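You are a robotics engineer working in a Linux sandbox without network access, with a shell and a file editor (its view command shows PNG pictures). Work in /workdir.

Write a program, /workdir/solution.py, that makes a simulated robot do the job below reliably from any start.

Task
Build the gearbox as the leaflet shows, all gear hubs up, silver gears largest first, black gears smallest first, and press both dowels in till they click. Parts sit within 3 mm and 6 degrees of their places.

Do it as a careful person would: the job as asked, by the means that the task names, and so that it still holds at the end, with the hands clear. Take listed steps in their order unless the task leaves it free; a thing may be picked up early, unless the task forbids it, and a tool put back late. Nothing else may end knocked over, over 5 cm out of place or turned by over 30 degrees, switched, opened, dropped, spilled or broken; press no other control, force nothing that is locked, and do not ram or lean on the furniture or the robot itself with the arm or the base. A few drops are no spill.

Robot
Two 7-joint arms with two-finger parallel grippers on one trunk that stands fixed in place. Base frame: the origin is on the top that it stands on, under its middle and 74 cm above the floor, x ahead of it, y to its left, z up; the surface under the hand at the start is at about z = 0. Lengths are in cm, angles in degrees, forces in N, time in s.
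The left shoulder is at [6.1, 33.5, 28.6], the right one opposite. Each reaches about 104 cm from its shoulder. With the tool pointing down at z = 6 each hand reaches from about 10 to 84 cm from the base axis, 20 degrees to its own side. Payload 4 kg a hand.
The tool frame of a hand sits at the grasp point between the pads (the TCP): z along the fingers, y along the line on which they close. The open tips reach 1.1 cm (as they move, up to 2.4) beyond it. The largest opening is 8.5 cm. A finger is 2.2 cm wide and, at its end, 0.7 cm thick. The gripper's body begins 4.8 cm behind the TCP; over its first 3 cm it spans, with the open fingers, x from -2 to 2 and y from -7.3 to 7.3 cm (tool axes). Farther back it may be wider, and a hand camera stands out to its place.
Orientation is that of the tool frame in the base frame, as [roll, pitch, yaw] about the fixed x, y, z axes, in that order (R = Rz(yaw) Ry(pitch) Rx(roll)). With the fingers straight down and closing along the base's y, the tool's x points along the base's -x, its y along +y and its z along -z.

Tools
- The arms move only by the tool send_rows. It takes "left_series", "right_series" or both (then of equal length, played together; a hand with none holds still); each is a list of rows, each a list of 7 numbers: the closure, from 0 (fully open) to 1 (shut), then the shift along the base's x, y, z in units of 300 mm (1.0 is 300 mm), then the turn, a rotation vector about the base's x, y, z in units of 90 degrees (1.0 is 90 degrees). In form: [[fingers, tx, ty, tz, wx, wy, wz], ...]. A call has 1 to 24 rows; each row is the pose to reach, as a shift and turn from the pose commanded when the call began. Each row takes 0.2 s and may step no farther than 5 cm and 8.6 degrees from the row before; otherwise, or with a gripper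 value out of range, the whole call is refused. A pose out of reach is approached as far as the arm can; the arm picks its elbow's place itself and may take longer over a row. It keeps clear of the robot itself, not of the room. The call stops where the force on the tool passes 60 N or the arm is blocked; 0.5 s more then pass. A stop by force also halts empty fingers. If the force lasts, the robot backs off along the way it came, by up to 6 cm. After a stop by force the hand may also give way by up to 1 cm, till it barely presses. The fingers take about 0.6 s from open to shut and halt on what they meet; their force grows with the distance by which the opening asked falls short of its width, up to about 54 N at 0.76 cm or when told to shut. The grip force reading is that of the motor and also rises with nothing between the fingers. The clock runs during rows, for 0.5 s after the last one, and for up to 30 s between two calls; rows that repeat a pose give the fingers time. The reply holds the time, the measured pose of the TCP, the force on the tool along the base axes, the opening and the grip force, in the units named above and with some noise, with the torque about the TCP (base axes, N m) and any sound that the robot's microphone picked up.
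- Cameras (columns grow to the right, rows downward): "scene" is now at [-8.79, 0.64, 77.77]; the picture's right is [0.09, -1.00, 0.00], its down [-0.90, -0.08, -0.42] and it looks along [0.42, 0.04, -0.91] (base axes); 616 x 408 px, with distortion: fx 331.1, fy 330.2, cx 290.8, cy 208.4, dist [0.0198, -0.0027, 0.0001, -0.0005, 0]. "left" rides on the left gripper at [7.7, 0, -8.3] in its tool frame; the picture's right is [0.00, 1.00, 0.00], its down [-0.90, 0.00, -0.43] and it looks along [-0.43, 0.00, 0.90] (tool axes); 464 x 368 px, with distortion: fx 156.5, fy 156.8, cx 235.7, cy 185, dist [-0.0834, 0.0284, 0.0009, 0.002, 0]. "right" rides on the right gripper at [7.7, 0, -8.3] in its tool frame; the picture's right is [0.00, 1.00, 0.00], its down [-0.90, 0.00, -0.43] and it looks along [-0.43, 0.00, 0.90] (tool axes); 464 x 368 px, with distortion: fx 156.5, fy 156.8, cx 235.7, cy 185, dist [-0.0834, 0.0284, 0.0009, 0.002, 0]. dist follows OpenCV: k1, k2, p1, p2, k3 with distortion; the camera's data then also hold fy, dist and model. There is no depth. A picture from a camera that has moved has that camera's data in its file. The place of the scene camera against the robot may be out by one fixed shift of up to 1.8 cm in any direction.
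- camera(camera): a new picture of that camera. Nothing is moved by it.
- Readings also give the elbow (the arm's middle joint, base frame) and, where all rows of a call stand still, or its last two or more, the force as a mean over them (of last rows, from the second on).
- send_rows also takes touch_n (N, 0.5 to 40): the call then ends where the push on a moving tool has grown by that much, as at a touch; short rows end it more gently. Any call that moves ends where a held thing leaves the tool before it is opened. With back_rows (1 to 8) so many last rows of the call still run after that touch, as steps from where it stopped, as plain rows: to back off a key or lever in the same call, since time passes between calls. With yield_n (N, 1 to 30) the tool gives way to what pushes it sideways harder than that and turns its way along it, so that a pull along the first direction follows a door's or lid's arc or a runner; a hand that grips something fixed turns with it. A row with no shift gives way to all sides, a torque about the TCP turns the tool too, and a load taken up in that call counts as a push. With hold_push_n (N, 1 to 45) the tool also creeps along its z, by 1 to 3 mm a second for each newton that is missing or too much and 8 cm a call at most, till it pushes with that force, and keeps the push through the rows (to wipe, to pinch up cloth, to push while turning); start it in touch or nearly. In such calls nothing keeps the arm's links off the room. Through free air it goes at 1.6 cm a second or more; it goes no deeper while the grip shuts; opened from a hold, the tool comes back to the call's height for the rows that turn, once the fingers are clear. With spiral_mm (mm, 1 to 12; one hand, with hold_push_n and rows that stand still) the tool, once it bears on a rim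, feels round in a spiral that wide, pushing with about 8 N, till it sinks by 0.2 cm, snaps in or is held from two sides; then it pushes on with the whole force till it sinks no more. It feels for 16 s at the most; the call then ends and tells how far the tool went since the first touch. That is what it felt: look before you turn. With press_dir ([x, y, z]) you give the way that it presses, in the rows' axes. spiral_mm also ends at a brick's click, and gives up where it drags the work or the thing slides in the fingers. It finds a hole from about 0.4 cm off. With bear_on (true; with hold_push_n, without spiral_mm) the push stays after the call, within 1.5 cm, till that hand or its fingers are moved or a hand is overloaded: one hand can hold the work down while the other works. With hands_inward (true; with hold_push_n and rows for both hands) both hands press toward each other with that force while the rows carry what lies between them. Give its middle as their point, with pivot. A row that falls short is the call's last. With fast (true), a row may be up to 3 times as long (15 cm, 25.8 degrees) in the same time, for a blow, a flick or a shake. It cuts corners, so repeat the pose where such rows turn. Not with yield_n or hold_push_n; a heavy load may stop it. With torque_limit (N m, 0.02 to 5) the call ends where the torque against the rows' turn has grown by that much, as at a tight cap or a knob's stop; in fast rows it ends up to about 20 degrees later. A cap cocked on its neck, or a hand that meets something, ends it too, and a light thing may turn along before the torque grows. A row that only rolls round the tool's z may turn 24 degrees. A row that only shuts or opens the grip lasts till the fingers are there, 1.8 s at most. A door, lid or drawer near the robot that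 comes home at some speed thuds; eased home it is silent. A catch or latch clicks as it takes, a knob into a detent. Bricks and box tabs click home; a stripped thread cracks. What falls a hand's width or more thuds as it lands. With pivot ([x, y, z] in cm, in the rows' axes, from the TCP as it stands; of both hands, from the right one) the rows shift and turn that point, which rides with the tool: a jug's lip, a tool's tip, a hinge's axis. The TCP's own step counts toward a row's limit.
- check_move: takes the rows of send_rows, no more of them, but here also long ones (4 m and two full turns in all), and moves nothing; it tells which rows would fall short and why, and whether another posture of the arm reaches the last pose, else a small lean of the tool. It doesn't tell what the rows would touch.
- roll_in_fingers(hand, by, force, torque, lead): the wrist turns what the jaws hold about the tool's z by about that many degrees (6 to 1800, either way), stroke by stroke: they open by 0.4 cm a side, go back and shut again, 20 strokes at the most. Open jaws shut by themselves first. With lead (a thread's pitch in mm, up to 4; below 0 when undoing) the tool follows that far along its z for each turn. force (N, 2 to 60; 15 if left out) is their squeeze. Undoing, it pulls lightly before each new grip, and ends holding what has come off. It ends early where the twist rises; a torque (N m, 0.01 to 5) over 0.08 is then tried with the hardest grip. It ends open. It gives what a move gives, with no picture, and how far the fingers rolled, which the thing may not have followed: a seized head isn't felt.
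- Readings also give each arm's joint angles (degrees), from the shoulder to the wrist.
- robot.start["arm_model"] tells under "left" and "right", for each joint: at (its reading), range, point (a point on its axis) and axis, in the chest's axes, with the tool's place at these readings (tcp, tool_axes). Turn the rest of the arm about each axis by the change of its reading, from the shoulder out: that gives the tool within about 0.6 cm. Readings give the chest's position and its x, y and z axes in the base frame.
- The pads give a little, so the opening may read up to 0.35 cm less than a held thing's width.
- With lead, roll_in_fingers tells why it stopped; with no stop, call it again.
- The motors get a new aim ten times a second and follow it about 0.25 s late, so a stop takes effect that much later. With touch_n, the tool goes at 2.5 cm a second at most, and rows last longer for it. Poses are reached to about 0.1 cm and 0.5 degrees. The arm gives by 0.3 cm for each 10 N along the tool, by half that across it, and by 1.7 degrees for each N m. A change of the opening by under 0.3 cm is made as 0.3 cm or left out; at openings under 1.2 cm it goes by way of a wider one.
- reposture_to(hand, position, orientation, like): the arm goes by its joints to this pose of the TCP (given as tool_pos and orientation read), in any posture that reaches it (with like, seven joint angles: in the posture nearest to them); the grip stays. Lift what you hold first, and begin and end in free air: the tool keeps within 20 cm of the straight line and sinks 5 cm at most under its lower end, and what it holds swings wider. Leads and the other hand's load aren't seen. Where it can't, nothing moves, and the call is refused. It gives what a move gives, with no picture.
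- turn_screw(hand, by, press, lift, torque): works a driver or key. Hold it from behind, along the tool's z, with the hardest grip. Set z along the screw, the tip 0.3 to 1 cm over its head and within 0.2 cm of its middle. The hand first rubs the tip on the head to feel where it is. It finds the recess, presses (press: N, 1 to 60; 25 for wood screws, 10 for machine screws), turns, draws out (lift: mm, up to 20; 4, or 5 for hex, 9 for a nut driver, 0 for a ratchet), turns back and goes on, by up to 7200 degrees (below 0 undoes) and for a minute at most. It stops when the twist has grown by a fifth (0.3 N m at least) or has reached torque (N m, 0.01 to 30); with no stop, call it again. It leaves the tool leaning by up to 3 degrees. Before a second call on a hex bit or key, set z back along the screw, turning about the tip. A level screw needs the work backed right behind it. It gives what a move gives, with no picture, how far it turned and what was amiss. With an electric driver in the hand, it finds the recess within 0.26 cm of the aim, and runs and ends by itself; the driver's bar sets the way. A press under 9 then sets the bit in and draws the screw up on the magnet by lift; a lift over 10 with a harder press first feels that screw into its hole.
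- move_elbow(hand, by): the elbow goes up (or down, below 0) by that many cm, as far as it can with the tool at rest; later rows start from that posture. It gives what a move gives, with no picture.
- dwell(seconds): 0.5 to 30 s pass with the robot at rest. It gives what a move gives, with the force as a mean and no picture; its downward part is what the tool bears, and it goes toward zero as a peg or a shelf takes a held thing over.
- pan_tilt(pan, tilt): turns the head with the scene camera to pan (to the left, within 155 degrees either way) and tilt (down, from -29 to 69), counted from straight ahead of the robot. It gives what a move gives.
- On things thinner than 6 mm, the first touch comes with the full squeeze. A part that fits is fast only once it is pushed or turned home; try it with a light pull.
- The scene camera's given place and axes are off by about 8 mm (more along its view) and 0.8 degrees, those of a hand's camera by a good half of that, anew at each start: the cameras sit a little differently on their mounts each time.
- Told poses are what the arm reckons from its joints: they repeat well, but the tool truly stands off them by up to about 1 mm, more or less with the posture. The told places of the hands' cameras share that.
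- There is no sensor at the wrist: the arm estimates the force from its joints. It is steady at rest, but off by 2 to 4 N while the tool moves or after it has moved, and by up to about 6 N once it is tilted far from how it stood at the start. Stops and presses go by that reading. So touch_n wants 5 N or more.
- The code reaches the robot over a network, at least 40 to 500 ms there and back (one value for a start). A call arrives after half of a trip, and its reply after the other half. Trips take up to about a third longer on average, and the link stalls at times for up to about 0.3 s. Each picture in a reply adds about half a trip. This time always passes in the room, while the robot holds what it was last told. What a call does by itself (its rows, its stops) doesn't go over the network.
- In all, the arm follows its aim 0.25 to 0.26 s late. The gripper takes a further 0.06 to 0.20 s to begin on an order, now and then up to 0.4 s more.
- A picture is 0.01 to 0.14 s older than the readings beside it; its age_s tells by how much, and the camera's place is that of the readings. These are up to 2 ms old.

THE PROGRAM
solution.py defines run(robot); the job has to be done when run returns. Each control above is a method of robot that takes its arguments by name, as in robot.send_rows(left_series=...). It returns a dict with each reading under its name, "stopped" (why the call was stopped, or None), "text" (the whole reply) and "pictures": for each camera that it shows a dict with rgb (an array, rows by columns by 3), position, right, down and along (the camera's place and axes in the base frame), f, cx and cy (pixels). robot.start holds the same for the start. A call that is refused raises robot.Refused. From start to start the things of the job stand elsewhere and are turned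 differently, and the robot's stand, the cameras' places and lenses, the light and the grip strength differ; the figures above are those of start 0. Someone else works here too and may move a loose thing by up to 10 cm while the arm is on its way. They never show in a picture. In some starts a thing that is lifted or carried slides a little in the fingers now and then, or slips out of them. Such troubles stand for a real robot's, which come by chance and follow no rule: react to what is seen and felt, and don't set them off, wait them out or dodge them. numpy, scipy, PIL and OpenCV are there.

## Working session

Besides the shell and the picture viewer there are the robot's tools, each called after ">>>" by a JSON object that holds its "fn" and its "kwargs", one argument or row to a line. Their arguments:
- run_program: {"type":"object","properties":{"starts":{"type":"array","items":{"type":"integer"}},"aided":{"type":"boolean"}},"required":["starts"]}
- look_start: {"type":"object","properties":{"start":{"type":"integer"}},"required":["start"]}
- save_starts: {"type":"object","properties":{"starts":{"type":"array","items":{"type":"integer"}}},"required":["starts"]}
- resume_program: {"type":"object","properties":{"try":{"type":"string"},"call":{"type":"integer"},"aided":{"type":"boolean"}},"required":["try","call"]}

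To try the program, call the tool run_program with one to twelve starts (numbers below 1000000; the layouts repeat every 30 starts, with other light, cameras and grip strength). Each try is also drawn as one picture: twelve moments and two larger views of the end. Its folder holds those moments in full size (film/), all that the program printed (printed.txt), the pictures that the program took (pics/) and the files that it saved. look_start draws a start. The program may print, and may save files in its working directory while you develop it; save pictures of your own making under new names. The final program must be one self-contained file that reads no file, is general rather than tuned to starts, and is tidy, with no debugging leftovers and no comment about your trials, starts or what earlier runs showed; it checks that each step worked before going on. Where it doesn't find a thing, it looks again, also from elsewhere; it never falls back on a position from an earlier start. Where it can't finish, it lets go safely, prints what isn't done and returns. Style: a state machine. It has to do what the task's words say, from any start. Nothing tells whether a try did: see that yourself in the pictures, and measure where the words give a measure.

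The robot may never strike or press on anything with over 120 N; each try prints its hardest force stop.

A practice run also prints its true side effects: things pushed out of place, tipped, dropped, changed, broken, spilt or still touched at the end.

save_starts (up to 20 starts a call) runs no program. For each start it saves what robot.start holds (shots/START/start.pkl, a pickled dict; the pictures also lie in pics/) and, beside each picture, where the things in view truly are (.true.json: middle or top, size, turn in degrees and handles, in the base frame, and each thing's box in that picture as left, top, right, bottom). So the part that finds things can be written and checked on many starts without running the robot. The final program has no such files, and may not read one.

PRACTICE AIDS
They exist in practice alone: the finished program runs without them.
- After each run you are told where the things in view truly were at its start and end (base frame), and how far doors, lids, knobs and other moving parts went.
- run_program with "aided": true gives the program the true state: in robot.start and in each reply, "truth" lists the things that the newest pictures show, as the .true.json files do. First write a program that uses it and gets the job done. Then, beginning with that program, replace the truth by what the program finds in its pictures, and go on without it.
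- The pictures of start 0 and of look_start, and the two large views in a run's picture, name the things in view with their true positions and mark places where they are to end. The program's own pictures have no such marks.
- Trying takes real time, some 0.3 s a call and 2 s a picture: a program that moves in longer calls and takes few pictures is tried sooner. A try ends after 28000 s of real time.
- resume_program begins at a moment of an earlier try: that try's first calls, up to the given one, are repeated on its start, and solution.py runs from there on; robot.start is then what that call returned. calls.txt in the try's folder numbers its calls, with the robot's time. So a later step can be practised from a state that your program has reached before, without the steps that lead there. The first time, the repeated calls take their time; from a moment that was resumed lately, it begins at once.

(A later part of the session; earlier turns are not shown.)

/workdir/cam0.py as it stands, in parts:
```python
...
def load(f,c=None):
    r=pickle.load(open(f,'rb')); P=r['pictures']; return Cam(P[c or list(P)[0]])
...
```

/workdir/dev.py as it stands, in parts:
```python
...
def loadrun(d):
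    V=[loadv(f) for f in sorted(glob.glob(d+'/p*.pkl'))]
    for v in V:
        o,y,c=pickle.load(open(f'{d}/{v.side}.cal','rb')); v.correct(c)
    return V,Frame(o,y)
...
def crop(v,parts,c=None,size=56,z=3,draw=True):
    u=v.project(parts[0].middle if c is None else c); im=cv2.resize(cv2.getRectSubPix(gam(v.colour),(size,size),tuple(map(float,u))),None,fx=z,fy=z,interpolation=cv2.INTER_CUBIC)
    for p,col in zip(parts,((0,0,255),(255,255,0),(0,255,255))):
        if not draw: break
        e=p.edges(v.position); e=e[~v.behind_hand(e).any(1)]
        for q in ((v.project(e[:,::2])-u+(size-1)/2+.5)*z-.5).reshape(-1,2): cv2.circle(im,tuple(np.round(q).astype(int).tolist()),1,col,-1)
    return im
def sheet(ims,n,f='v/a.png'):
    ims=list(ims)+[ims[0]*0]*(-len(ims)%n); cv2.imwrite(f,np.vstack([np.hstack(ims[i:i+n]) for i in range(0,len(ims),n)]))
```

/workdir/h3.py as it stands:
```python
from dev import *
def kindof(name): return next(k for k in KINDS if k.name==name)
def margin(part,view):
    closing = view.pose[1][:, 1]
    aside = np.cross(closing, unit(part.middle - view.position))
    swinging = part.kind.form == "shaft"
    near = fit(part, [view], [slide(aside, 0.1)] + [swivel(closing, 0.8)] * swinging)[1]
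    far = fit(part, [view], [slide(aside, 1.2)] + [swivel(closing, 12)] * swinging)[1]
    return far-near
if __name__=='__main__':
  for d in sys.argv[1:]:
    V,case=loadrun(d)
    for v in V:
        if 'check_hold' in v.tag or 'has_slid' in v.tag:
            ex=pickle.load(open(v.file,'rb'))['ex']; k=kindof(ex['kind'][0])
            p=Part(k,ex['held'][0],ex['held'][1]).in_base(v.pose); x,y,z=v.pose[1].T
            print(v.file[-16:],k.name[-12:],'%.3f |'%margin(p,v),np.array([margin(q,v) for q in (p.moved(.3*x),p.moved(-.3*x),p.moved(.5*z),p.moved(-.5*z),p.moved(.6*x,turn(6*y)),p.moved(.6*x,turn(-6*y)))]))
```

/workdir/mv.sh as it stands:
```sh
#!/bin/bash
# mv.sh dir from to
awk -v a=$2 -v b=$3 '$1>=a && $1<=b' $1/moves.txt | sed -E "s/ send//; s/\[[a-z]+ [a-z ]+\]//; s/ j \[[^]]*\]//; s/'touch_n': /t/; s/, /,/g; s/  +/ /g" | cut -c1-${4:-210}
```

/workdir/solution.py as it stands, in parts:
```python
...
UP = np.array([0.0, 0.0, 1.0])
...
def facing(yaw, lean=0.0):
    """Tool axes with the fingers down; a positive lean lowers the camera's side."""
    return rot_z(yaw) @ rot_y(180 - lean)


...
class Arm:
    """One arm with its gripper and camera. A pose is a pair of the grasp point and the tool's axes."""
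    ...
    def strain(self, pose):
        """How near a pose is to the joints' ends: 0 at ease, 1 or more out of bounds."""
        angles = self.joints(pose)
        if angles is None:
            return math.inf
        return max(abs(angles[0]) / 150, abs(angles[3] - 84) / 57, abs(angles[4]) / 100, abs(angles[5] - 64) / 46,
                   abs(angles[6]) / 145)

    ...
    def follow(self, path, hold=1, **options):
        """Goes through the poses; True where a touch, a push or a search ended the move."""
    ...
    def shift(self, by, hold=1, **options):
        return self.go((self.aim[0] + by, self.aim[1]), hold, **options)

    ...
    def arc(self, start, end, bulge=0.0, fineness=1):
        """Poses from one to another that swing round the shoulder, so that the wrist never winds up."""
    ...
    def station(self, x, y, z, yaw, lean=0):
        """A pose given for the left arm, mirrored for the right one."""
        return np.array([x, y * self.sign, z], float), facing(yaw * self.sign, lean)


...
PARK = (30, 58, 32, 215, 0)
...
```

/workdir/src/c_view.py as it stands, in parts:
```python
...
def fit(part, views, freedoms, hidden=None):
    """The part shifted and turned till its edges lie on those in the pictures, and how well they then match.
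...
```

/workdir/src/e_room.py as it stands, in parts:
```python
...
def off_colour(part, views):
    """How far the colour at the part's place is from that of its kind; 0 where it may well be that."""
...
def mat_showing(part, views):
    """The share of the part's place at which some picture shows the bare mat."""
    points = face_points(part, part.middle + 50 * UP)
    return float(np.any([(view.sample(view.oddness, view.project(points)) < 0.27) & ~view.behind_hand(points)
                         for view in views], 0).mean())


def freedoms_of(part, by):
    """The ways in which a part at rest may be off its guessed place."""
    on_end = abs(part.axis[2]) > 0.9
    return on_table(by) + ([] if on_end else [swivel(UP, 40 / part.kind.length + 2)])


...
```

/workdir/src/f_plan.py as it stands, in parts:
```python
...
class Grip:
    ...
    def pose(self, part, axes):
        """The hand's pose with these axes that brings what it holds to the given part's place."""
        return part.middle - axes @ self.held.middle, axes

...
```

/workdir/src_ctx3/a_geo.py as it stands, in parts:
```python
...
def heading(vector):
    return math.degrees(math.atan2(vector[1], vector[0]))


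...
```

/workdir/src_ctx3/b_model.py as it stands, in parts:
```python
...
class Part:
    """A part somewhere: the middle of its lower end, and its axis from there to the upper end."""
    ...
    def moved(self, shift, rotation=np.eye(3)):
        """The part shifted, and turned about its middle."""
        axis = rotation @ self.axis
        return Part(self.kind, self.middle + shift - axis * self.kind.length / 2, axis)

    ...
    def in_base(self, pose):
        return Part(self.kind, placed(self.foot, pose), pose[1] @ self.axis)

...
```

```bash
cd /workdir; d=runs/023_start61; a=$(grep -n "large black" $d/moves.txt | head -1 | cut -d: -f2 | cut -d' ' -f1); ./mv.sh $d $((a+2)) $((a+26)) 170; echo; d=runs/023_start60; a=$(grep -n "large black" $d/moves.txt | head -1 | cut -d: -f2 | cut -d' ' -f1); ./mv.sh $d $((a+8)) $((a+26)) 170
```

```text
243 539.4 pick.travel r [18.75,18.74,5.42] [-180,0,15] F [0.7,-0.6,0.4] gap 5.68 
244 PIC 51 pick
245 541.1 pick r [18.64,18.67,4.69] [-180,0,15] F [0.5,-1.1,1.1] gap 5.68 
246 543.0 pick r {t7} [18.61,18.68,2.3] [-180,0,15] F [0.8,-0.4,0.6] gap 5.68 
247 544.6 pick.take_hold r [18.6,18.69,2.31] [-180,0,15] F [1.1,-0.6,0.8] gap 4.68 
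248 549.2 insert.travel r [21.88,-3.71,18.01] [-180,0,90] F [0.8,-0.9,-0.5] gap 4.68 foot 15.71 
249 PIC 52 insert.has_slid
250 551.4 insert.travel r move [21.87,-3.7,18.01] [-180,0,90] F [0.4,-1.0,-0.7] gap 4.68 foot 15.71 ['right hand out of reach,approached as far as the arm can: row 1']
251 554.1 insert.travel r [33.36,-3.67,17.98] [-180,0,90] F [-0.8,-0.6,-0.2] gap 4.68 foot 15.68 
252 555.7 insert r [33.36,-3.65,17.22] [-180,0,90] F [0.1,-1.0,-0.1] gap 4.68 foot 14.92 
253 559.0 insert r {t8} [33.43,-3.75,11.6] [-180,0,90] F [0.8,-0.9,1.9] gap 4.68 foot 9.30 ['stopped in row 4 (right hand)']
254 560.3 insert r [33.44,-3.75,11.59] [-180,0,90] F [0.8,-0.7,1.6] gap 5.63 
255 562.0 pick r [33.44,-3.75,11.6] [-180,0,90] F [0.8,-0.8,1.6] gap 4.68 
256 566.8 pick.travel r [28.3,17.93,5.56] [-180,0,15] F [-0.4,-0.9,-0.3] gap 4.68 
257 PIC 53 pick
258 568.6 pick r [27.7,18.1,4.88] [-180,0,15] F [0.4,-1.0,-0.3] gap 4.68 
259 570.1 pick r {t7} [27.75,18.12,3.82] [180,0,15] F [0.8,-1.1,-1.4] gap 4.68 ['stopped in row 2 (right hand)']
260 571.9 survey.tour r [27.78,18.0,22.06] [180,0,15] F [1.1,-0.2,-0.5] gap 4.68 
261 573.2 survey.tour r [27.79,18.02,22.04] [180,0,15] F [1.2,-0.4,-0.4] gap 4.68 
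262 576.6 survey.tour.look_from r [10.97,-8.09,21.97] [-180,20,80] F [0.8,-0.7,0.5] gap 4.68 
263 PIC 54 survey.tour.look_from
264 580.3 survey.tour.look_from r [26.04,-2.07,22.02] [180,0,0] F [-0.4,-0.4,-0.9] gap 4.68 
265 PIC 55 survey.tour.look_from
266 583.2 survey.tour.look_from r [43.95,-12.08,21.98] [180,0,0] F [0.4,-1.4,-0.8] gap 4.68 
267 PIC 56 survey.tour.look_from

236 632.1 insert.travel l [45.04,1.31,18.19] [180,12,-75] F [-0.1,0.5,-2.4] gap 4.68 foot 15.72 
237 PIC 48 insert.has_slid
238 636.0 insert.travel l [33.54,1.31,18.09] [180,12,-75] F [-0.3,0.2,-3.3] gap 4.68 foot 15.62 
239 638.0 insert l [33.54,1.28,17.41] [180,12,-75] F [1.4,-0.1,-1.4] gap 4.68 foot 14.94 
240 641.6 insert l {t8} [33.54,1.21,11.76] [180,12,-75] F [-0.4,-0.5,-0.4] gap 4.68 foot 9.29 ['stopped in row 4 (left hand)']
241 643.4 insert l [33.54,1.21,11.75] [180,12,-75] F [-0.8,-0.5,-0.9] gap 5.69 
242 645.3 pick l [33.55,1.2,11.75] [180,12,-75] F [-0.9,-0.3,-0.6] gap 4.68 
243 651.3 pick.travel l [42.2,47.63,5.53] [-180,0,-90] F [-0.8,0.2,-2.3] gap 4.68 
244 652.6 pick.travel l [42.14,47.64,5.54] [-180,0,-90] F [-0.5,0.6,-2.5] gap 4.68 
245 PIC 49 pick
246 655.2 pick l [42.41,48.56,4.82] [-180,0,-90] F [-0.4,0.3,-2.2] gap 4.68 
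247 656.9 pick l {t7} [42.47,48.54,4.01] [-180,0,-90] F [-0.6,-0.4,-3.8] gap 4.68 ['stopped in row 2 (left hand)']
248 658.9 survey.tour l [42.4,48.54,22.12] [-180,0,-90] F [0.3,-0.4,-3.5] gap 4.68 
249 660.6 survey.tour l [42.39,48.52,22.15] [-180,0,-90] F [0.9,-0.2,-3.1] gap 4.64 
250 666.4 survey.tour.look_from l [10.92,7.99,21.96] [180,20,-80] F [0.3,0.4,-2.9] gap 4.64 
251 667.5 survey.tour.look_from l [10.94,7.99,21.96] [180,20,-80] F [0.2,0.3,-2.8] gap 4.64 
252 PIC 50 survey.tour.look_from
253 672.1 survey.tour.look_from l [25.94,1.97,22.0] [180,0,0] F [-1.6,-0.6,-4.6] gap 4.64 
254 PIC 51 survey.tour.look_from
```

```bash
cd /workdir; d=runs/023_start61; a=$(grep -n "hand_over" $d/moves.txt | head -1 | cut -d: -f2 | cut -d' ' -f1); ./mv.sh $d $((a-5)) $((a+16)) 150; echo; a=$(grep -n "hand_over.take_hold" $d/moves.txt | head -1 | cut -d: -f2 | cut -d' ' -f1); ./mv.sh $d $((a-7)) $((a+42)) 150 | grep -v "park\|PIC"
```

```text
463 956.4 pick.travel l [37.65,-21.63,5.31] [180,0,-118] F [-0.2,-0.4,1.2] gap 2.6 
464 PIC 104 pick
465 958.1 pick l [37.66,-21.54,4.62] [-180,0,-122] F [0.2,0.0,0.6] gap 2.6 
466 960.0 pick l {t7} [37.84,-21.52,2.58] [-180,0,-122] F [0.1,-0.4,2.4] gap 2.6 
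467 961.5 pick.take_hold l [37.86,-21.52,2.63] [-180,0,-122] F [0.8,0.7,2.0] gap 1.2 
468 963.6 hand_over r [30.06,-57.97,32.04] [-180,0,-35] F [-1.2,-0.4,0.6] gap 3.25 
469 969.0 hand_over.travel l [31.56,11.76,18.3] [180,56,8] F [-0.5,-0.1,2.3] gap 1.2 foot 17.13 
470 973.2 hand_over.travel l [35.03,17.99,13.78] [101,90,11] F [1.0,-0.5,2.1] gap 1.2 foot 13.73 
471 PIC 105 hand_over.has_slid
472 979.1 hand_over.travel r [41.11,-21.94,20.06] [-180,0,-14] F [0.0,-1.1,-0.4] gap 3.25 
473 983.5 hand_over.travel r [35.09,15.93,27.75] [-180,0,0] F [-0.9,-0.1,0.6] gap 3.25 
474 984.5 hand_over l [35.04,17.99,13.78] [100,90,10] F [1.0,-0.6,1.9] gap 1.2 foot 13.73 
475 986.2 hand_over r [35.02,15.9,20.31] [-180,0,0] F [0.3,0.5,0.8] gap 3.25 
476 988.3 hand_over r {t7} [34.91,15.88,17.75] [-180,0,0] F [-1.2,-1.3,1.6] gap 3.25 
477 989.9 hand_over.take_hold r [34.9,16.02,17.76] [-180,0,0] F [-0.4,1.9,1.2] gap 1.2 
478 991.4 hand_over l [35.0,17.98,13.79] [107,90,17] F [1.1,-0.4,2.0] gap 3.39 
479 992.6 hand_over l [35.03,24.05,13.82] [-50,90,-140] F [1.2,0.0,2.4] gap 3.39 
480 998.0 hand_over.park.travel l [30.0,57.98,31.97] [-180,0,35] F [1.7,-1.2,0.2] gap 3.39 
481 998.8 hand_over.park.travel l [30.0,57.98,31.95] [-180,0,35] F [1.6,-0.9,0.3] gap 3.39 
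482 1001.9 set_aside.travel r [37.03,19.96,6.03] [180,0,15] F [0.1,-1.2,-0.4] gap 1.2 foot 2.06 
483 1003.7 set_aside r {t6} [37.06,19.96,4.04] [180,0,15] F [1.2,-1.7,0.8] gap 1.2 foot 0.07 ['stopped in row 1 (right hand)']
484 1005.1 set_aside r [37.06,19.96,4.04] [180,0,15] F [1.4,-1.4,0.2] gap 2.6 

470 973.2 hand_over.travel l [35.03,17.99,13.78] [101,90,11] F [1.0,-0.5,2.1] gap 1.2 foot 13.73 
472 979.1 hand_over.travel r [41.11,-21.94,20.06] [-180,0,-14] F [0.0,-1.1,-0.4] gap 3.25 
473 983.5 hand_over.travel r [35.09,15.93,27.75] [-180,0,0] F [-0.9,-0.1,0.6] gap 3.25 
474 984.5 hand_over l [35.04,17.99,13.78] [100,90,10] F [1.0,-0.6,1.9] gap 1.2 foot 13.73 
475 986.2 hand_over r [35.02,15.9,20.31] [-180,0,0] F [0.3,0.5,0.8] gap 3.25 
476 988.3 hand_over r {t7} [34.91,15.88,17.75] [-180,0,0] F [-1.2,-1.3,1.6] gap 3.25 
477 989.9 hand_over.take_hold r [34.9,16.02,17.76] [-180,0,0] F [-0.4,1.9,1.2] gap 1.2 
478 991.4 hand_over l [35.0,17.98,13.79] [107,90,17] F [1.1,-0.4,2.0] gap 3.39 
479 992.6 hand_over l [35.03,24.05,13.82] [-50,90,-140] F [1.2,0.0,2.4] gap 3.39 
482 1001.9 set_aside.travel r [37.03,19.96,6.03] [180,0,15] F [0.1,-1.2,-0.4] gap 1.2 foot 2.06 
483 1003.7 set_aside r {t6} [37.06,19.96,4.04] [180,0,15] F [1.2,-1.7,0.8] gap 1.2 foot 0.07 ['stopped in row 1 (right hand)']
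484 1005.1 set_aside r [37.06,19.96,4.04] [180,0,15] F [1.4,-1.4,0.2] gap 2.6 
485 1006.2 set_aside r [37.01,20.05,6.57] [180,0,15] F [0.2,-1.2,1.8] gap 2.6 
486 1007.8 pick r [37.01,20.04,6.54] [180,0,15] F [0.3,-1.2,1.8] gap 2.6 
487 1010.0 pick.travel r [37.01,20.04,6.54] [180,0,15] F [0.3,-1.2,1.7] gap 2.6 
489 1011.7 pick r [36.9,19.98,5.79] [-180,0,15] F [0.3,-1.0,0.9] gap 2.6 
490 1013.4 pick r {t7} [37.03,19.84,3.97] [180,0,15] F [-0.2,-1.5,1.1] gap 2.6 
491 1015.0 pick.take_hold r [37.07,19.85,4.02] [180,0,15] F [0.3,-0.8,1.3] gap 1.2 
492 1020.5 insert.travel r [21.9,0.01,11.63] [-180,0,135] F [-0.5,-0.4,0.6] gap 1.2 foot 7.66 
493 1021.4 insert.travel r [21.89,0.01,11.59] [180,0,135] F [-0.5,-0.8,0.5] gap 1.2 foot 7.62 
495 1023.6 set_aside.travel r move [21.88,0.02,11.61] [180,0,135] F [-0.4,-0.9,0.4] gap 1.2 foot 7.64 ['right hand out of reach,approached as far as t
496 1029.0 set_aside.travel r [28.05,19.94,5.96] [180,0,15] F [0.1,-0.9,1.8] gap 1.2 foot 1.99 
497 1029.8 set_aside.travel r [28.05,19.95,5.98] [180,0,15] F [0.1,-0.9,1.8] gap 1.2 foot 2.01 
498 1031.6 set_aside r {t6} [28.05,19.96,3.99] [180,0,15] F [0.3,-0.5,2.0] gap 1.2 foot 0.02 ['stopped in row 1 (right hand)']
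499 1033.0 set_aside r [28.05,19.96,3.99] [180,0,15] F [0.4,-0.4,1.5] gap 2.6 
500 1034.1 set_aside r [28.06,19.94,6.62] [180,0,15] F [0.8,-0.8,-0.2] gap 2.6 
501 1035.5 pick r [28.05,19.94,6.6] [180,0,15] F [0.8,-0.8,-0.3] gap 2.6 
502 1037.7 pick.travel r [28.06,19.94,6.6] [180,0,15] F [1.0,-0.5,-0.8] gap 2.6 
504 1039.5 pick r [28.09,19.86,5.82] [180,0,15] F [0.3,-1.4,1.3] gap 2.6 
505 1041.2 pick r {t7} [28.01,19.94,3.95] [180,0,15] F [0.7,0.0,0.8] gap 2.6 
506 1042.8 pick.take_hold r [28.01,19.94,3.95] [180,0,15] F [0.6,0.1,0.9] gap 1.2 
507 1048.3 insert.travel r [21.85,0.12,11.66] [-180,0,135] F [0.4,-0.1,-0.2] gap 1.2 foot 7.69 
508 1049.0 insert.travel r [21.85,0.11,11.64] [-180,0,135] F [0.4,-0.2,-0.2] gap 1.2 foot 7.67 
510 1051.6 insert.travel r [28.28,0.07,11.63] [-180,0,135] F [0.3,-1.0,0.0] gap 1.2 foot 7.66 
511 1053.1 insert r [28.29,0.08,10.94] [-180,0,135] F [0.2,-0.7,1.4] gap 1.2 foot 6.97 
512 1054.4 insert r {t8} [28.33,0.07,10.18] [-180,0,135] F [0.4,-1.0,1.7] gap 1.2 foot 6.21 ['stopped in row 2 (right hand)']
513 1065.4 insert r {'hold_push_n': 10,'spiral_mm': 5} [28.38,-0.02,9.78] [179,0,134] F [0.3,-0.5,1.4] gap 1.2 foot 5.81 ['the right tool went since t
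514 1066.9 insert r {t22} [28.41,-0.01,9.61] [179,0,134] F [0.7,-0.5,1.1] gap 1.2 foot 5.64 ['stopped in row 3 (right hand)']
515 1068.5 press r [28.41,-0.01,9.6] [179,0,134] F [0.5,-0.6,0.4] gap 2.63 
516 1069.7 press r [28.42,-0.02,12.66] [179,0,134] F [0.3,-1.3,0.7] gap 2.63 
517 1071.1 press r [28.42,-0.02,12.65] [179,0,134] F [0.4,-1.2,0.8] gap 0.0 
518 1073.3 press.travel r [28.37,0.05,12.61] [180,0,135] F [1.0,-0.4,0.6] gap 0.0 
519 1074.8 press r [28.29,0.06,11.94] [180,0,135] F [-0.5,0.5,1.2] gap 0.0 
```

```bash
cd /workdir; d=runs/023_start61; a=$(grep -n "passed its limit" $d/moves.txt | head -1 | cut -d: -f2 | cut -d' ' -f1); awk -v a=$a '$1>=a-8 && $1<=a+2' $d/moves.txt | sed -E "s/ send//; s/\[hollow dowel\]//; s/, /,/g" | cut -c1-175; d=runs/023_start60; a=$(grep -n "passed its limit" $d/moves.txt | head -1 | cut -d: -f2 | cut -d' ' -f1); awk -v a=$a '$1>=a-5 && $1<=a+2' $d/moves.txt | sed -E "s/ send//; s/\[hollow dowel\]//; s/, /,/g" | cut -c1-175;  ./mv.sh runs/023_start61 519 530 200; grep "^513" runs/023_start61/moves.txt | cut -c170-
```

```text
538 PIC 110 pick
539 1111.9 pick  l  [18.43,-14.92,4.5] [-180,0,-105] F [-0.3,-0.1,1.0] gap 2.6  j [60,46,-25,95,26,44,8] 
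540 1113.7 pick  l {'touch_n': 7} [18.4,-14.9,2.6] [-180,0,-105] F [0.2,-0.7,1.5] gap 2.6  j [61,48,-24,96,28,42,7] 
541 1115.6 pick.take_hold  l  [18.39,-14.91,2.61] [180,0,-105] F [0.9,-0.3,1.3] gap 1.2  j [60,48,-24,96,27,42,7] 
542 1117.4 hand_over  r  [29.95,-58.1,32.05] [180,0,-35] F [0.6,0.7,0.9] gap 3.19  j [-22,6,27,99,-2,76,15] 
543 1122.8 hand_over.travel  l  [36.4,-22.61,28.9] [122,-90,-77] F [0.3,0.4,2.9] gap 1.2 foot 28.85 j [8,84,-76,64,-16,66,100] 
544 1123.8 hand_over.travel  l  [36.4,-22.61,28.89] [120,-90,-75] F [0.3,0.3,3.0] gap 1.2 foot 28.84 j [8,84,-76,64,-16,66,100] 
545 PIC 111 hand_over.has_slid
546 1128.3 hand_over.travel  r  [34.18,-25.47,24.71] [178,5,-48] F [1.1,-1.1,-0.2] gap 3.19  j [22,5,11,113,-4,66,-56] ['stops so far: 1,the hardest at 63 N','stopped in row 1
547 1133.2 set_aside.park.travel  r  [30.03,-58.07,31.96] [-180,-1,-35] F [0.6,-0.5,1.4] gap 3.19  j [-22,5,28,100,-3,75,16] ['stops so far: 1,the hardest at 63 N']
548 1136.6 set_aside.travel  l move  [35.19,-20.69,33.17] [-47,-87,90] F [0.7,0.5,2.1] gap 1.15 foot 33.19 j [27,60,-11,67,-75,98,127] ['left hand out of reach,approached as f
468 1164.9 pick.take_hold  l  [22.55,-12.18,2.55] [-180,0,-33] F [-0.6,-0.5,-1.2] gap 1.21  j [66,45,-6,99,8,37,-44] 
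469 1167.3 hand_over  r  [30.01,-58.02,32.02] [180,0,-35] F [-0.6,0.1,-0.7] gap 3.2  j [-23,5,26,99,-2,76,15] 
470 1173.2 hand_over.travel  l  [35.27,-23.81,31.71] [-180,-76,-119] F [3.7,1.2,-3.5] gap 1.21 foot 31.18 j [0,76,-87,84,8,37,73] 
471 1175.8 hand_over.travel  l  [36.41,-22.68,28.82] [-112,-90,158] F [4.1,2.5,-2.3] gap 1.21 foot 28.77 j [7,93,-94,64,5,64,88] 
472 PIC 103 hand_over.has_slid
473 1181.3 hand_over.travel  r  [35.07,-25.78,25.29] [-179,3,-50] F [-0.2,-3.3,1.4] gap 3.2  j [18,3,9,114,-4,63,-58] ['stops so far: 1,the hardest at 60 N','stopped in row 19
474 1186.6 set_aside.park.travel  r  [30.08,-58.01,32.05] [180,-1,-34] F [0.1,-0.4,-0.6] gap 3.2  j [-24,5,25,99,-2,76,15] ['stops so far: 1,the hardest at 60 N']
475 1190.5 set_aside.travel  l move  [36.49,-20.86,30.53] [-90,-88,136] F [3.5,1.1,-4.3] gap 1.21 foot 30.48 j [17,64,-31,69,-61,83,126] ['stops so far: 1,the hardest at 60 N'
519 1074.8 press r [28.29,0.06,11.94] [180,0,135] F [-0.5,0.5,1.2] gap 0.0 
520 1076.4 press r {t8} [28.39,0.12,10.5] [-180,0,135] F [0.0,-0.6,2.1] gap 0.0 ['stopped in row 2 (right hand)']
521 1077.6 press r [28.38,0.12,10.5] [180,0,135] F [1.1,-1.6,5.5] gap 0.0 
522 1078.8 press r [28.38,0.12,10.5] [-180,0,135] F [-1.1,-2.5,10.3] gap 0.0 
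523 1079.9 press r [28.38,0.12,10.49] [180,0,135] F [-0.4,-2.3,14.2] gap 0.0 
524 1081.1 press r [28.42,0.13,10.48] [180,0,135] F [-1.0,-3.3,18.3] gap 0.0 
525 1082.3 press r [28.42,0.13,10.47] [180,0,135] F [-1.6,-4.3,22.8] gap 0.0 
526 1083.4 press r [28.43,0.13,10.47] [180,0,135] F [-2.0,-5.2,27.3] gap 0.0 
527 1084.6 press r [28.44,0.13,10.46] [180,0,135] F [-2.4,-5.7,29.5] gap 0.0 
528 1085.8 press r [28.44,0.08,10.39] [180,0,135] F [-3.0,-6.6,33.9] gap 0.0 
529 1086.9 press r [28.44,0.08,10.39] [180,0,135] F [-3.7,-7.6,38.8] gap 0.0 
530 1088.1 press r [28.45,0.08,10.38] [180,0,135] F [-4.1,-8.7,43.1] gap 0.0 
18, 38, 61] ['the right tool went since the first touch: [0.05, -0.08, -0.39]', 'stopped in row 4 (right hand): it sank and bears again, or is held from two sides']
```

```bash
cd /workdir; ./mv.sh runs/023_start61 531 535 170; d=runs/023_start61; a=$(grep -n "closed\|gap 0.0" $d/moves.txt | grep take_hold | head -1 | cut -d: -f2 | cut -d' ' -f1); ./mv.sh $d $((a-14)) $((a+1)) 150| grep -v park; ./mv.sh $d 645 678 150 | grep -v "park\|travel"; python h3.py runs/023_start6? | awk '{print}' | sort -t'|' -k1.32 | awk -F'|' '{split($1,a," "); if (a[length(a)]>0.012) print}'
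```

```text
531 1089.4 press r [28.47,0.09,9.99] [180,0,135] F [-3.3,-7.2,37.1] gap 0.0 ['heard: snap']
532 1090.6 press r [28.36,0.06,12.64] [-180,0,135] F [0.5,0.5,0.5] gap 0.0 
533 1096.2 pick.park.travel r [32.52,-53.53,20.1] [-180,0,-20] F [0.3,-0.2,0.8] gap 0.0 
534 1098.5 pick.park.travel r [29.94,-58.11,32.06] [180,0,-35] F [0.5,0.6,1.0] gap 0.0 
535 1099.9 pick l [30.01,57.98,31.95] [-180,0,35] F [1.4,-1.0,-0.6] gap 2.6 
560 1164.5 hand_over.travel l [36.4,-22.6,28.81] [140,-90,-96] F [0.4,1.1,3.2] gap 1.15 foot 28.76 ['stops so far: 1,the hardest at 63 N']
561 1165.5 hand_over.travel l [36.4,-22.6,28.83] [145,-90,-100] F [0.6,1.1,3.3] gap 1.15 foot 28.77 ['stops so far: 1,the hardest at 63 N']
562 PIC 113 hand_over.has_slid
563 1170.2 hand_over.travel r [33.69,-25.34,26.68] [175,3,-48] F [0.0,-1.1,0.4] gap 3.19 ['stops so far: 2,the hardest at 63 N','stopped in row 20 (le
565 1180.7 set_aside.travel l [21.39,-20.53,10.62] [177,-3,-140] F [-0.1,-0.2,1.0] gap 1.15 foot 8.63 ['stops so far: 2,the hardest at 63 N']
566 1183.0 set_aside l {t6} [21.48,-20.51,7.16] [177,-3,-140] F [-0.3,-0.2,0.3] gap 1.15 foot 5.17 ['stops so far: 2,the hardest at 63 N']
567 1184.4 set_aside l [21.48,-20.52,7.16] [177,-3,-140] F [-0.3,-0.3,0.4] gap 2.6 ['stops so far: 2,the hardest at 63 N']
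568 1186.0 set_aside l [21.41,-20.55,16.18] [177,-3,-140] F [0.4,-2.0,0.0] gap 2.6 ['stops so far: 2,the hardest at 63 N']
569 1187.3 pick l [21.41,-20.56,16.19] [177,-3,-140] F [0.4,-2.1,0.1] gap 2.6 ['stops so far: 2,the hardest at 63 N']
570 1189.7 pick.travel l [19.97,-17.88,11.35] [177,-3,-145] F [-0.9,0.3,0.8] gap 2.6 ['stops so far: 2,the hardest at 63 N']
571 PIC 114 pick
572 1191.7 pick l [20.45,-17.61,10.64] [177,-3,-146] F [1.6,-0.1,0.8] gap 2.6 ['stops so far: 2,the hardest at 63 N']
573 1196.1 pick l {t7} [21.77,-20.24,2.64] [-180,0,-142] F [1.8,0.7,1.9] gap 2.6 ['stops so far: 2,the hardest at 63 N']
574 1197.7 pick.take_hold l [21.76,-20.24,2.65] [-180,0,-142] F [0.3,-0.7,1.0] gap 0.0 ['stops so far: 2,the hardest at 63 N']
575 1199.3 pick.take_hold l [21.76,-20.24,2.65] [-180,0,-142] F [-0.8,0.2,-0.2] gap 2.6 ['stops so far: 2,the hardest at 63 N']
646 PIC 132 insert.has_slid
648 1349.5 set_aside r {t6} [37.06,20.03,3.96] [-180,0,15] F [1.1,-0.8,1.8] gap 1.2 foot -0.01 ['stops so far: 2,the hardest at 63 N','stopped in row 
649 1350.9 set_aside r [37.06,20.04,3.96] [-180,0,15] F [1.3,-0.7,1.4] gap 2.6 ['stops so far: 2,the hardest at 63 N']
650 1352.0 set_aside r [37.04,19.98,6.52] [-180,0,15] F [-1.3,0.5,0.7] gap 2.6 ['stops so far: 2,the hardest at 63 N']
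651 1353.6 pick r [37.04,19.97,6.51] [-180,0,15] F [-1.4,0.5,0.9] gap 2.6 ['stops so far: 2,the hardest at 63 N']
653 PIC 133 pick
654 1357.5 pick r [37.05,20.01,5.83] [180,0,15] F [0.8,-1.1,1.0] gap 2.6 ['stops so far: 2,the hardest at 63 N']
655 1359.2 pick r {t7} [37.09,20.01,3.91] [180,0,15] F [0.9,-0.5,0.8] gap 2.6 ['stops so far: 2,the hardest at 63 N']
656 1360.8 pick.take_hold r [37.11,20.04,4.03] [180,0,15] F [0.8,-1.0,1.4] gap 1.2 ['stops so far: 2,the hardest at 63 N']
659 1369.8 insert r [36.16,-13.18,10.89] [-180,0,-45] F [0.8,-0.1,1.2] gap 1.2 foot 6.92 ['stops so far: 2,the hardest at 63 N']
660 1371.2 insert r {t8} [36.21,-13.1,9.8] [-180,0,-45] F [1.0,0.3,-1.0] gap 1.2 foot 5.83 ['stops so far: 2,the hardest at 63 N','stopped in row 2 (r
661 1372.6 insert r {t22} [36.19,-13.12,9.74] [-180,0,-45] F [-0.1,0.0,-0.4] gap 1.2 foot 5.77 ['stops so far: 2,the hardest at 63 N','stopped in row 
662 1374.2 press r [36.18,-13.12,9.74] [-180,0,-45] F [-0.5,-0.1,-0.3] gap 2.6 ['stops so far: 2,the hardest at 63 N']
663 1375.4 press r [36.19,-13.05,12.69] [-180,0,-45] F [-0.2,-0.5,0.0] gap 2.6 ['stops so far: 2,the hardest at 63 N']
664 1377.0 press r [36.18,-13.1,12.66] [-180,0,-45] F [-0.3,-0.7,0.3] gap 0.0 ['stops so far: 2,the hardest at 63 N']
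666 1380.7 press r [36.17,-13.17,11.82] [180,0,-45] F [0.9,-0.2,1.0] gap 0.0 ['stops so far: 2,the hardest at 63 N']
667 1382.3 press r {t8} [36.07,-13.25,10.52] [-180,0,-45] F [0.5,-0.7,1.6] gap 0.0 ['stops so far: 2,the hardest at 63 N','stopped in row 2 (right han
668 1383.4 press r [36.12,-13.22,10.53] [-180,0,-45] F [-0.4,-1.7,6.2] gap 0.0 ['stops so far: 2,the hardest at 63 N']
669 1384.6 press r [36.12,-13.2,10.52] [-180,0,-45] F [-1.5,-2.1,10.8] gap 0.0 ['stops so far: 2,the hardest at 63 N']
670 1385.8 press r [36.12,-13.19,10.51] [-180,0,-45] F [-2.5,-2.9,15.7] gap 0.0 ['stops so far: 2,the hardest at 63 N']
671 1387.0 press r [36.12,-13.17,10.5] [-180,0,-45] F [-3.5,-3.3,20.3] gap 0.0 ['stops so far: 2,the hardest at 63 N']
672 1388.1 press r [36.11,-13.14,10.51] [-180,0,-45] F [-4.0,-3.6,22.8] gap 0.0 ['stops so far: 2,the hardest at 63 N']
673 1389.4 press r [36.11,-13.15,10.51] [-180,0,-45] F [-5.1,-3.0,27.4] gap 0.0 ['stops so far: 2,the hardest at 63 N']
674 1390.6 press r [36.07,-13.16,10.23] [-180,0,-45] F [-5.1,-3.1,26.0] gap 0.0 ['stops so far: 2,the hardest at 63 N']
675 1392.0 press r [36.06,-13.15,10.03] [-180,0,-45] F [-4.5,-3.9,26.5] gap 0.0 ['heard: snap','stops so far: 2,the hardest at 63 N']
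676 1393.1 press r [36.06,-13.26,12.59] [-180,0,-45] F [0.2,-0.4,1.6] gap 0.0 ['stops so far: 2,the hardest at 63 N']
start61/p034.pkl ck mainshaft 0.013 | [ 0.01  0.01  0.02 -0.    0.08  0.02]
start61/p109.pkl hollow dowel 0.020 | [ 0.    0.18 -0.    0.17  0.    0.16]
start61/p132.pkl hollow dowel 0.036 | [-0.    0.11 -0.    0.11  0.07  0.25]
start61/p107.pkl hollow dowel 0.041 | [-0.    0.14 -0.    0.14  0.    0.16]
start61/p040.pkl kick ratchet 0.051 | [ 0.02  0.07 -0.    0.04  0.02  0.05]
start61/p028.pkl kick spindle 0.080 | [ 0.22  0.    0.16 -0.    0.34  0.15]
start60/p095.pkl  silver gear 0.118 | [-0.    0.15  0.    0.18  0.    0.02]
```

```bash
cd /workdir; cat > h4.py <<'E'
from h3 import *
def truepart(k,v,near):
    T=[t for t in v.truth if t['name']==k.name]
    if not T: return None
    return min(T,key=lambda t:np.linalg.norm(np.array(t['centre'])-near))
rows=[]
for d in sys.argv[2:]:
    V,case=loadrun(d)
    for v in V:
        if 'has_slid' in v.tag:
            ex=pickle.load(open(v.file,'rb'))['ex']; k=kindof(ex['kind'][0])
            p=Part(k,ex['held'][0],ex['held'][1]).in_base(v.pose); t=truepart(k,v,p.middle)
            if t is None: continue
            e=(np.array(t['centre'])-p.middle)@v.pose[1]; m=margin(p,v); rows.append(e)
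            if m>float(sys.argv[1]) or np.linalg.norm(e)>.3: print(v.file[-16:],k.name[-12:],'%.3f'%m,e,'tilt',t['tilt'],'lean %.0f'%heading((-v.pose[1][2,2],v.pose[1][2,0])))
print(np.median(rows,0),np.median(np.abs(rows),0),len(rows))
E
python h4.py 0.012 runs/023_start6?; ./mv.sh runs/023_start61 67 95 130 | grep -v PIC
```

```text
start60/p095.pkl  silver gear 0.118 [0.11 0.04 0.4 ] tilt 1 lean 0
start61/p028.pkl kick spindle 0.080 [-0.11 -0.04 -0.06] tilt 1 lean -0
start61/p034.pkl ck mainshaft 0.013 [ 0.19  0.03 -0.06] tilt 0 lean 0
start61/p040.pkl kick ratchet 0.051 [ 0.34  0.01 -0.03] tilt 1 lean -12
start61/p107.pkl hollow dowel 0.041 [ 0.12 -0.    0.02] tilt 179 lean 0
start61/p109.pkl hollow dowel 0.020 [ 0.16 -0.03 -0.03] tilt 179 lean 0
start61/p111.pkl hollow dowel 0.001 [ 0.16 -0.13 -0.44] tilt 180 lean 90
start61/p113.pkl hollow dowel -0.000 [ 0.02 -0.07 -0.37] tilt 180 lean 90
start61/p130.pkl hollow dowel 0.000 [ 0.2   0.08 -0.21] tilt 1 lean -90
start61/p132.pkl hollow dowel 0.036 [0.16 0.01 0.03] tilt 2 lean 1
[ 0.07  0.02 -0.  ] [0.11 0.03 0.04] 43
67 140.8 pick r [30.03,-57.91,31.98] [-180,0,-35] F [0.5,0.0,-0.4] gap 2.6 
68 145.4 pick.travel r [40.36,-41.03,11.58] [180,0,-105] F [-0.1,0.7,0.3] gap 2.6 
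70 147.2 pick r [40.37,-41.14,10.93] [180,0,-105] F [-1.1,0.0,0.5] gap 2.6 
71 149.2 pick r {t7} [40.24,-41.12,8.28] [180,0,-105] F [-0.2,-1.5,1.3] gap 2.6 
72 150.7 pick.take_hold r [40.25,-41.12,8.29] [180,0,-105] F [0.0,-1.4,1.3] gap 1.2 
73 155.8 insert.travel r [44.81,-12.34,15.96] [-180,0,0] F [0.8,-1.1,-1.0] gap 1.2 foot 7.59 
75 159.9 set_aside.travel r [36.9,-31.97,10.27] [180,0,0] F [0.4,-0.9,-1.3] gap 1.2 foot 1.90 
76 161.7 set_aside r {t6} [36.85,-31.98,8.28] [180,0,0] F [-0.2,-1.1,1.2] gap 1.2 foot -0.09 ['stopped in row 1 (right hand)']
78 165.7 insert.travel r [45.21,-12.14,15.94] [-180,0,45] F [-0.3,0.0,-0.6] gap 1.2 foot 7.66 
80 168.8 insert.travel r [32.03,-12.13,13.94] [-180,0,45] F [0.3,-1.4,-0.2] gap 1.2 foot 5.66 
81 170.3 insert r [32.07,-12.14,13.21] [-180,0,45] F [-0.3,-0.5,0.1] gap 1.2 foot 4.93 
82 172.4 insert r {t8} [31.95,-12.17,10.56] [-180,0,45] F [-0.3,-0.8,1.7] gap 1.2 foot 2.28 ['stopped in row 3 (right hand)']
83 173.8 insert r [31.95,-12.18,10.55] [-180,0,45] F [0.0,-0.8,1.3] gap 2.55 
84 175.2 pick r [31.95,-12.18,10.55] [-180,0,45] F [0.0,-0.7,1.2] gap 2.55 
85 179.2 pick.travel r [47.0,-32.87,15.32] [-180,0,0] F [-0.8,-1.4,0.1] gap 2.55 
87 181.0 pick r [46.84,-32.84,14.6] [-180,0,0] F [-1.1,-0.6,0.1] gap 2.55 
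88 183.0 pick r {t7} [46.95,-32.99,12.12] [-180,0,0] F [0.4,0.4,0.1] gap 2.55 
89 184.6 pick.take_hold r [46.96,-32.98,12.13] [-180,0,0] F [0.5,0.6,0.0] gap 1.2 
90 189.1 insert.travel r [44.92,-7.96,18.0] [-180,0,-15] F [0.3,-0.3,-0.7] gap 1.2 foot 6.63 
92 192.1 insert.travel r [33.41,-7.98,17.02] [-180,0,-15] F [0.7,-0.6,0.0] gap 1.2 foot 5.65 
93 193.7 insert r [33.41,-7.94,16.32] [-180,0,-15] F [-0.1,-1.8,-0.9] gap 1.2 foot 4.95 
94 195.7 insert r {t8} [33.46,-7.8,13.7] [180,0,-15] F [0.6,-1.1,0.8] gap 1.2 foot 2.33 ['stopped in row 3 (right hand)']
95 197.1 insert r [33.46,-7.8,13.7] [180,0,-15] F [0.6,-1.6,0.5] gap 2.55 
```

```bash
cd /workdir; cat src/[a-g]_*.py > solution.py; cat >> solution.py <<'E'

def run(robot):
    rng=np.random.default_rng(1); out=[]
    for side in ('left','right'):
        arm=Arm(robot,side); arm.aim=arm.station(*PARK)
        for i in range(14):
            while True:
                pose=np.array([rng.uniform(18,48),arm.sign*rng.uniform(-10,30),21.]),facing(rng.uniform(0,360))
                if arm.strain(pose)<.85: break
            E=[]
            def note(): E.append(np.r_[arm.position-arm.aim[0],Rotation.from_matrix(arm.axes@arm.aim[1].T).as_rotvec(degrees=True)])
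            arm.follow(arm.arc(arm.aim,pose),hold=3); note()
            if i%2: arm.shift(-UP*.7,hold=3)
            else: arm.shift(-UP*.7,hold=3,touch_n=12)
            note()
            arm.shift(-UP*.7,hold=2,touch_n=12); note()
            arm.shift(-UP*2,hold=2,touch_n=12); note()
            arm.shift(0*UP,hold=10); note()
            d=np.r_[-E[-1][:2],0]; arm.shift(d,hold=3); E.append(np.r_[arm.position-(arm.aim[0]-d),0,0,0])
            out.append(E)
        arm.follow(arm.arc(arm.aim,arm.station(*PARK)))
    np.save('err.npy',np.array(out))
E
```

```text
(no output)
```

>>> {"fn": "resume_program", "kwargs": {
  "try": "023_start61",
  "call": 66
}}

```text
start 61: the program ran to its end; ended at 483 s after 174 calls; force stops 0; side effects: none; picture: runs/024_start61/film.png
truly, at the start (base frame, cm): black mainshaft middle [47.5, -27.8, 6.7], turned -94.0 degrees; silver layshaft middle [47.1, -32.8, 6.0], turned -94.0 degrees; short kick spindle middle [40.4, -41.0, 3.8], turned 75.0 degrees; largest silver gear middle [56.5, 28.1, 0.8], turned 45.0 degrees; large silver gear middle [39.3, 20.8, 0.8], turned 45.0 degrees; medium silver gear middle [26.1, 30.7, 0.8], turned -176.0 degrees; small silver gear middle [28.3, 17.9, 0.8], turned -25.0 degrees; small black gear middle [48.2, 2.6, 0.8], turned 160.0 degrees; medium black gear middle [48.6, 34.2, 0.8], turned 86.0 degrees; large black gear middle [18.7, 18.7, 0.8], turned 154.0 degrees; kick pinion middle [15.9, -10.0, 0.8], turned 20.0 degrees; kick ratchet middle [16.4, -33.0, 0.5], turned 111.0 degrees; sealed bearing middle [20.4, -2.4, 0.5], turned 101.0 degrees; sealed bearing middle [33.0, -24.1, 0.5], turned -113.0 degrees; hollow dowel middle [18.1, -16.0,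 0.6], turned -31.0 degrees; hollow dowel middle [38.4, -20.5, 0.6], turned 148.0 degrees
truly, at the end (base frame, cm): black mainshaft middle [47.5, -27.8, 6.7], turned -94.0 degrees; silver layshaft middle [47.1, -32.8, 6.0], turned -94.0 degrees; short kick spindle middle [40.4, -41.0, 3.8], turned 75.0 degrees; largest silver gear middle [56.5, 28.1, 0.8], turned 45.0 degrees; large silver gear middle [39.3, 20.8, 0.8], turned 45.0 degrees; medium silver gear middle [26.1, 30.7, 0.8], turned -176.0 degrees; small silver gear middle [28.3, 17.9, 0.8], turned -25.0 degrees; small black gear middle [48.2, 2.6, 0.8], turned 160.0 degrees; medium black gear middle [48.6, 34.2, 0.8], turned 86.0 degrees; large black gear middle [18.7, 18.7, 0.8], turned 154.0 degrees; kick pinion middle [15.9, -10.0, 0.8], turned 20.0 degrees; kick ratchet middle [16.4, -33.0, 0.5], turned 111.0 degrees; sealed bearing middle [20.4, -2.4, 0.5], turned 101.0 degrees; sealed bearing middle [33.0, -24.1, 0.5], turned -113.0 degrees; hollow dowel middle [18.1, -16.0, 0.6], turned -31.0 degrees; hollow dowel middle [38.4, -20.5, 0.6], turned 148.0 degrees
```

```bash
cd /workdir; python - <<'E'
import numpy as np
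np.set_printoptions(precision=3,suppress=True,linewidth=200)
E=np.load('runs/024_start61/err.npy')
for s in (E[:14],E[14:]):
    print('mean',s.mean((0,1)))
    print(np.c_[s.mean(0)[:,:3],s.std(0)])
D=np.concatenate([E[:14]-E[:14].mean((0,1)),E[14:]-E[14:].mean((0,1))])[...,:2]
print(np.corrcoef(D.transpose(1,0,2).reshape(6,-1)))
print(E[:8,:,:2].reshape(8,-1))
E
```

```text
mean [-0.017 -0.022 -0.016  0.051 -0.103  0.037]
[[-0.028 -0.021 -0.012  0.026  0.025  0.024  0.163  0.119  0.125]
 [-0.018 -0.025 -0.012  0.025  0.018  0.025  0.163  0.121  0.143]
 [-0.016 -0.038 -0.018  0.022  0.019  0.025  0.167  0.12   0.143]
 [-0.021 -0.015 -0.02   0.025  0.026  0.019  0.155  0.112  0.143]
 [-0.018 -0.018 -0.012  0.026  0.022  0.02   0.166  0.121  0.143]
 [-0.    -0.018 -0.019  0.022  0.029  0.015  0.     0.     0.   ]]
mean [ 0.024  0.023 -0.001  0.02  -0.069 -0.168]
[[ 0.031  0.031  0.001  0.023  0.022  0.028  0.188  0.16   0.159]
 [ 0.021  0.018  0.011  0.019  0.025  0.019  0.197  0.161  0.159]
 [ 0.033  0.028 -0.003  0.019  0.029  0.022  0.19   0.173  0.159]
 [ 0.026  0.022 -0.014  0.014  0.027  0.019  0.194  0.166  0.138]
 [ 0.03   0.028 -0.001  0.014  0.025  0.016  0.197  0.16   0.138]
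 [ 0.004  0.008 -0.002  0.035  0.035  0.016  0.     0.     0.   ]]
[[ 1.     0.349  0.121  0.154  0.215 -0.21 ]
 [ 0.349  1.     0.423  0.093  0.093  0.084]
 [ 0.121  0.423  1.     0.067  0.117  0.008]
 [ 0.154  0.093  0.067  1.     0.965 -0.379]
 [ 0.215  0.093  0.117  0.965  1.    -0.392]
 [-0.21   0.084  0.008 -0.379 -0.392  1.   ]]
[[-0.015 -0.019 -0.015 -0.019  0.005 -0.039 -0.015 -0.029 -0.005 -0.029 -0.005 -0.029]
 [-0.059 -0.053 -0.049 -0.053 -0.029 -0.053 -0.019 -0.043 -0.009 -0.043 -0.009 -0.043]
 [ 0.009 -0.018  0.009 -0.048  0.009 -0.008 -0.001  0.012  0.009  0.002  0.009  0.002]
 [-0.002  0.033  0.038 -0.007 -0.022 -0.017 -0.002 -0.017 -0.002 -0.017 -0.002 -0.017]
 [-0.035 -0.012 -0.015 -0.022 -0.005 -0.032 -0.025  0.008 -0.025 -0.002 -0.025 -0.002]
 [ 0.02  -0.002 -0.01   0.008 -0.02  -0.022  0.    -0.012  0.01  -0.022  0.01  -0.022]
 [-0.052 -0.035 -0.052 -0.045 -0.062 -0.065 -0.022 -0.005 -0.022 -0.005 -0.022 -0.005]
 [-0.018 -0.014  0.002 -0.044  0.002 -0.054 -0.008  0.046  0.002  0.036  0.012 -0.084]]
```

```bash
cd /workdir; cat > h5.py <<'E'
from h3 import *
def truepart(k,v,near):
    T=[t for t in v.truth if t['name']==k.name]
    return min(T,key=lambda t:np.linalg.norm(np.array(t['centre'])-near)) if T else None
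def picks(dirs):
  for d in dirs:
    V,case=loadrun(d)
    for v in V:
        if v.tag=='pick':
            ex=pickle.load(open(v.file,'rb'))['ex']; n,pl=ex['kind']; k=kindof(n)
            f,a=[(l[2],l[3]) for l in ex['loose'] if l[:2]==(n,pl)][0]; p=Part(k,f,a)
            yield v,p,truepart(k,v,p.middle)
if __name__=='__main__':
  ims=[]
  for v,p,t in picks(sys.argv[2:]):
    q,s=fit(p,[v],freedoms_of(p,1.0)); A=facing(heading(-v.pose[1][:,0]))
    if t is None: print(v.file[-16:],'no truth',s); continue
    e0=(np.array(t['centre'])-p.middle)@A; e=(np.array(t['centre'])-q.middle)@A
    if np.abs(e).max()>float(sys.argv[1]) or s<.3:
        print(v.file[-16:],p.kind.name[-12:],'survey',e0[:2],'hover',e,'s %.2f col %.2f mat %.2f'%(s,off_colour(q,[v]),mat_showing(q,[v])))
        ims.append(crop(v,[q,q.moved(np.array(t['centre'])-q.middle)],size=70,z=4))
  sheet(ims[:15],5)
E
python h5.py 0.17 runs/023_start6?
```

```text
start60/p037.pkl kick ratchet survey [ 0.08 -0.05] hover [ 0.18 -0.09 -0.  ] s 0.32 col 0.00 mat 0.00
start60/p039.pkl l black gear survey [0.01 0.06] hover [-0.09  0.01  0.  ] s 0.26 col 0.00 mat 0.00
start60/p049.pkl  silver gear survey [ 0.04 -0.03] hover [ 0.93  0.22 -0.  ] s 0.19 col 0.67 mat 0.00
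start60/p064.pkl  silver gear survey [ 0.   -0.03] hover [ 0.98 -0.05 -0.  ] s 0.26 col 0.44 mat 0.00
start61/p027.pkl kick spindle survey [-0.09 -0.04] hover [-0.18 -0.06 -0.05] s 0.44 col 0.00 mat 0.00
start61/p031.pkl ver layshaft survey [ 0.15 -0.07] hover [ 0.2  -0.1  -0.05] s 0.50 col 0.00 mat 0.00
start61/p033.pkl ck mainshaft survey [ 0.09 -0.13] hover [ 0.25 -0.12 -0.05] s 0.41 col 0.00 mat 0.00
start61/p037.pkl  silver gear survey [-0.01  0.06] hover [ 0.27  0.06 -0.  ] s 0.36 col 0.00 mat 0.00
start61/p039.pkl kick ratchet survey [ 0.2  -0.09] hover [ 0.41  0.   -0.  ] s 0.29 col 0.00 mat 0.00
start61/p041.pkl kick ratchet survey [-0.26 -0.15] hover [ 0.01  0.02 -0.  ] s 0.27 col 0.18 mat 0.00
start61/p045.pkl  silver gear survey [ 0.06 -0.11] hover [ 0.18 -0.11 -0.  ] s 0.59 col 0.00 mat 0.00
start61/p053.pkl  silver gear survey [-0.    0.06] hover [ 0.51  0.31 -0.  ] s 0.22 col 1.45 mat 0.00
start61/p068.pkl  silver gear survey [0.02 0.04] hover [ 1.16  0.1  -0.  ] s 0.21 col 1.50 mat 0.00
start61/p083.pkl  silver gear survey [0.11 0.12] hover [-0.14  0.27  0.  ] s 0.21 col 1.13 mat 0.00
start61/p098.pkl  silver gear survey [-0.15  0.14] hover [ 0.08  0.2  -0.  ] s 0.34 col 0.15 mat 0.00
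start61/p100.pkl aled bearing survey [ 0.11 -0.06] hover [ 0.17 -0.09 -0.  ] s 0.63 col 0.00 mat 0.00
start61/p108.pkl no truth 0.510738730430603
start61/p114.pkl hollow dowel survey [ 1.8  -0.02] hover [ 2.36 -0.01 -0.  ] s 0.26 col 1.59 mat 0.92
start61/p129.pkl hollow dowel survey [ 0.22 -0.01] hover [ 0.44 -0.04 -0.  ] s 0.42 col 0.00 mat 0.00
start61/p131.pkl hollow dowel survey [ 0.14 -0.02] hover [ 0.19 -0.08 -0.  ] s 0.58 col 0.98 mat 0.00
```

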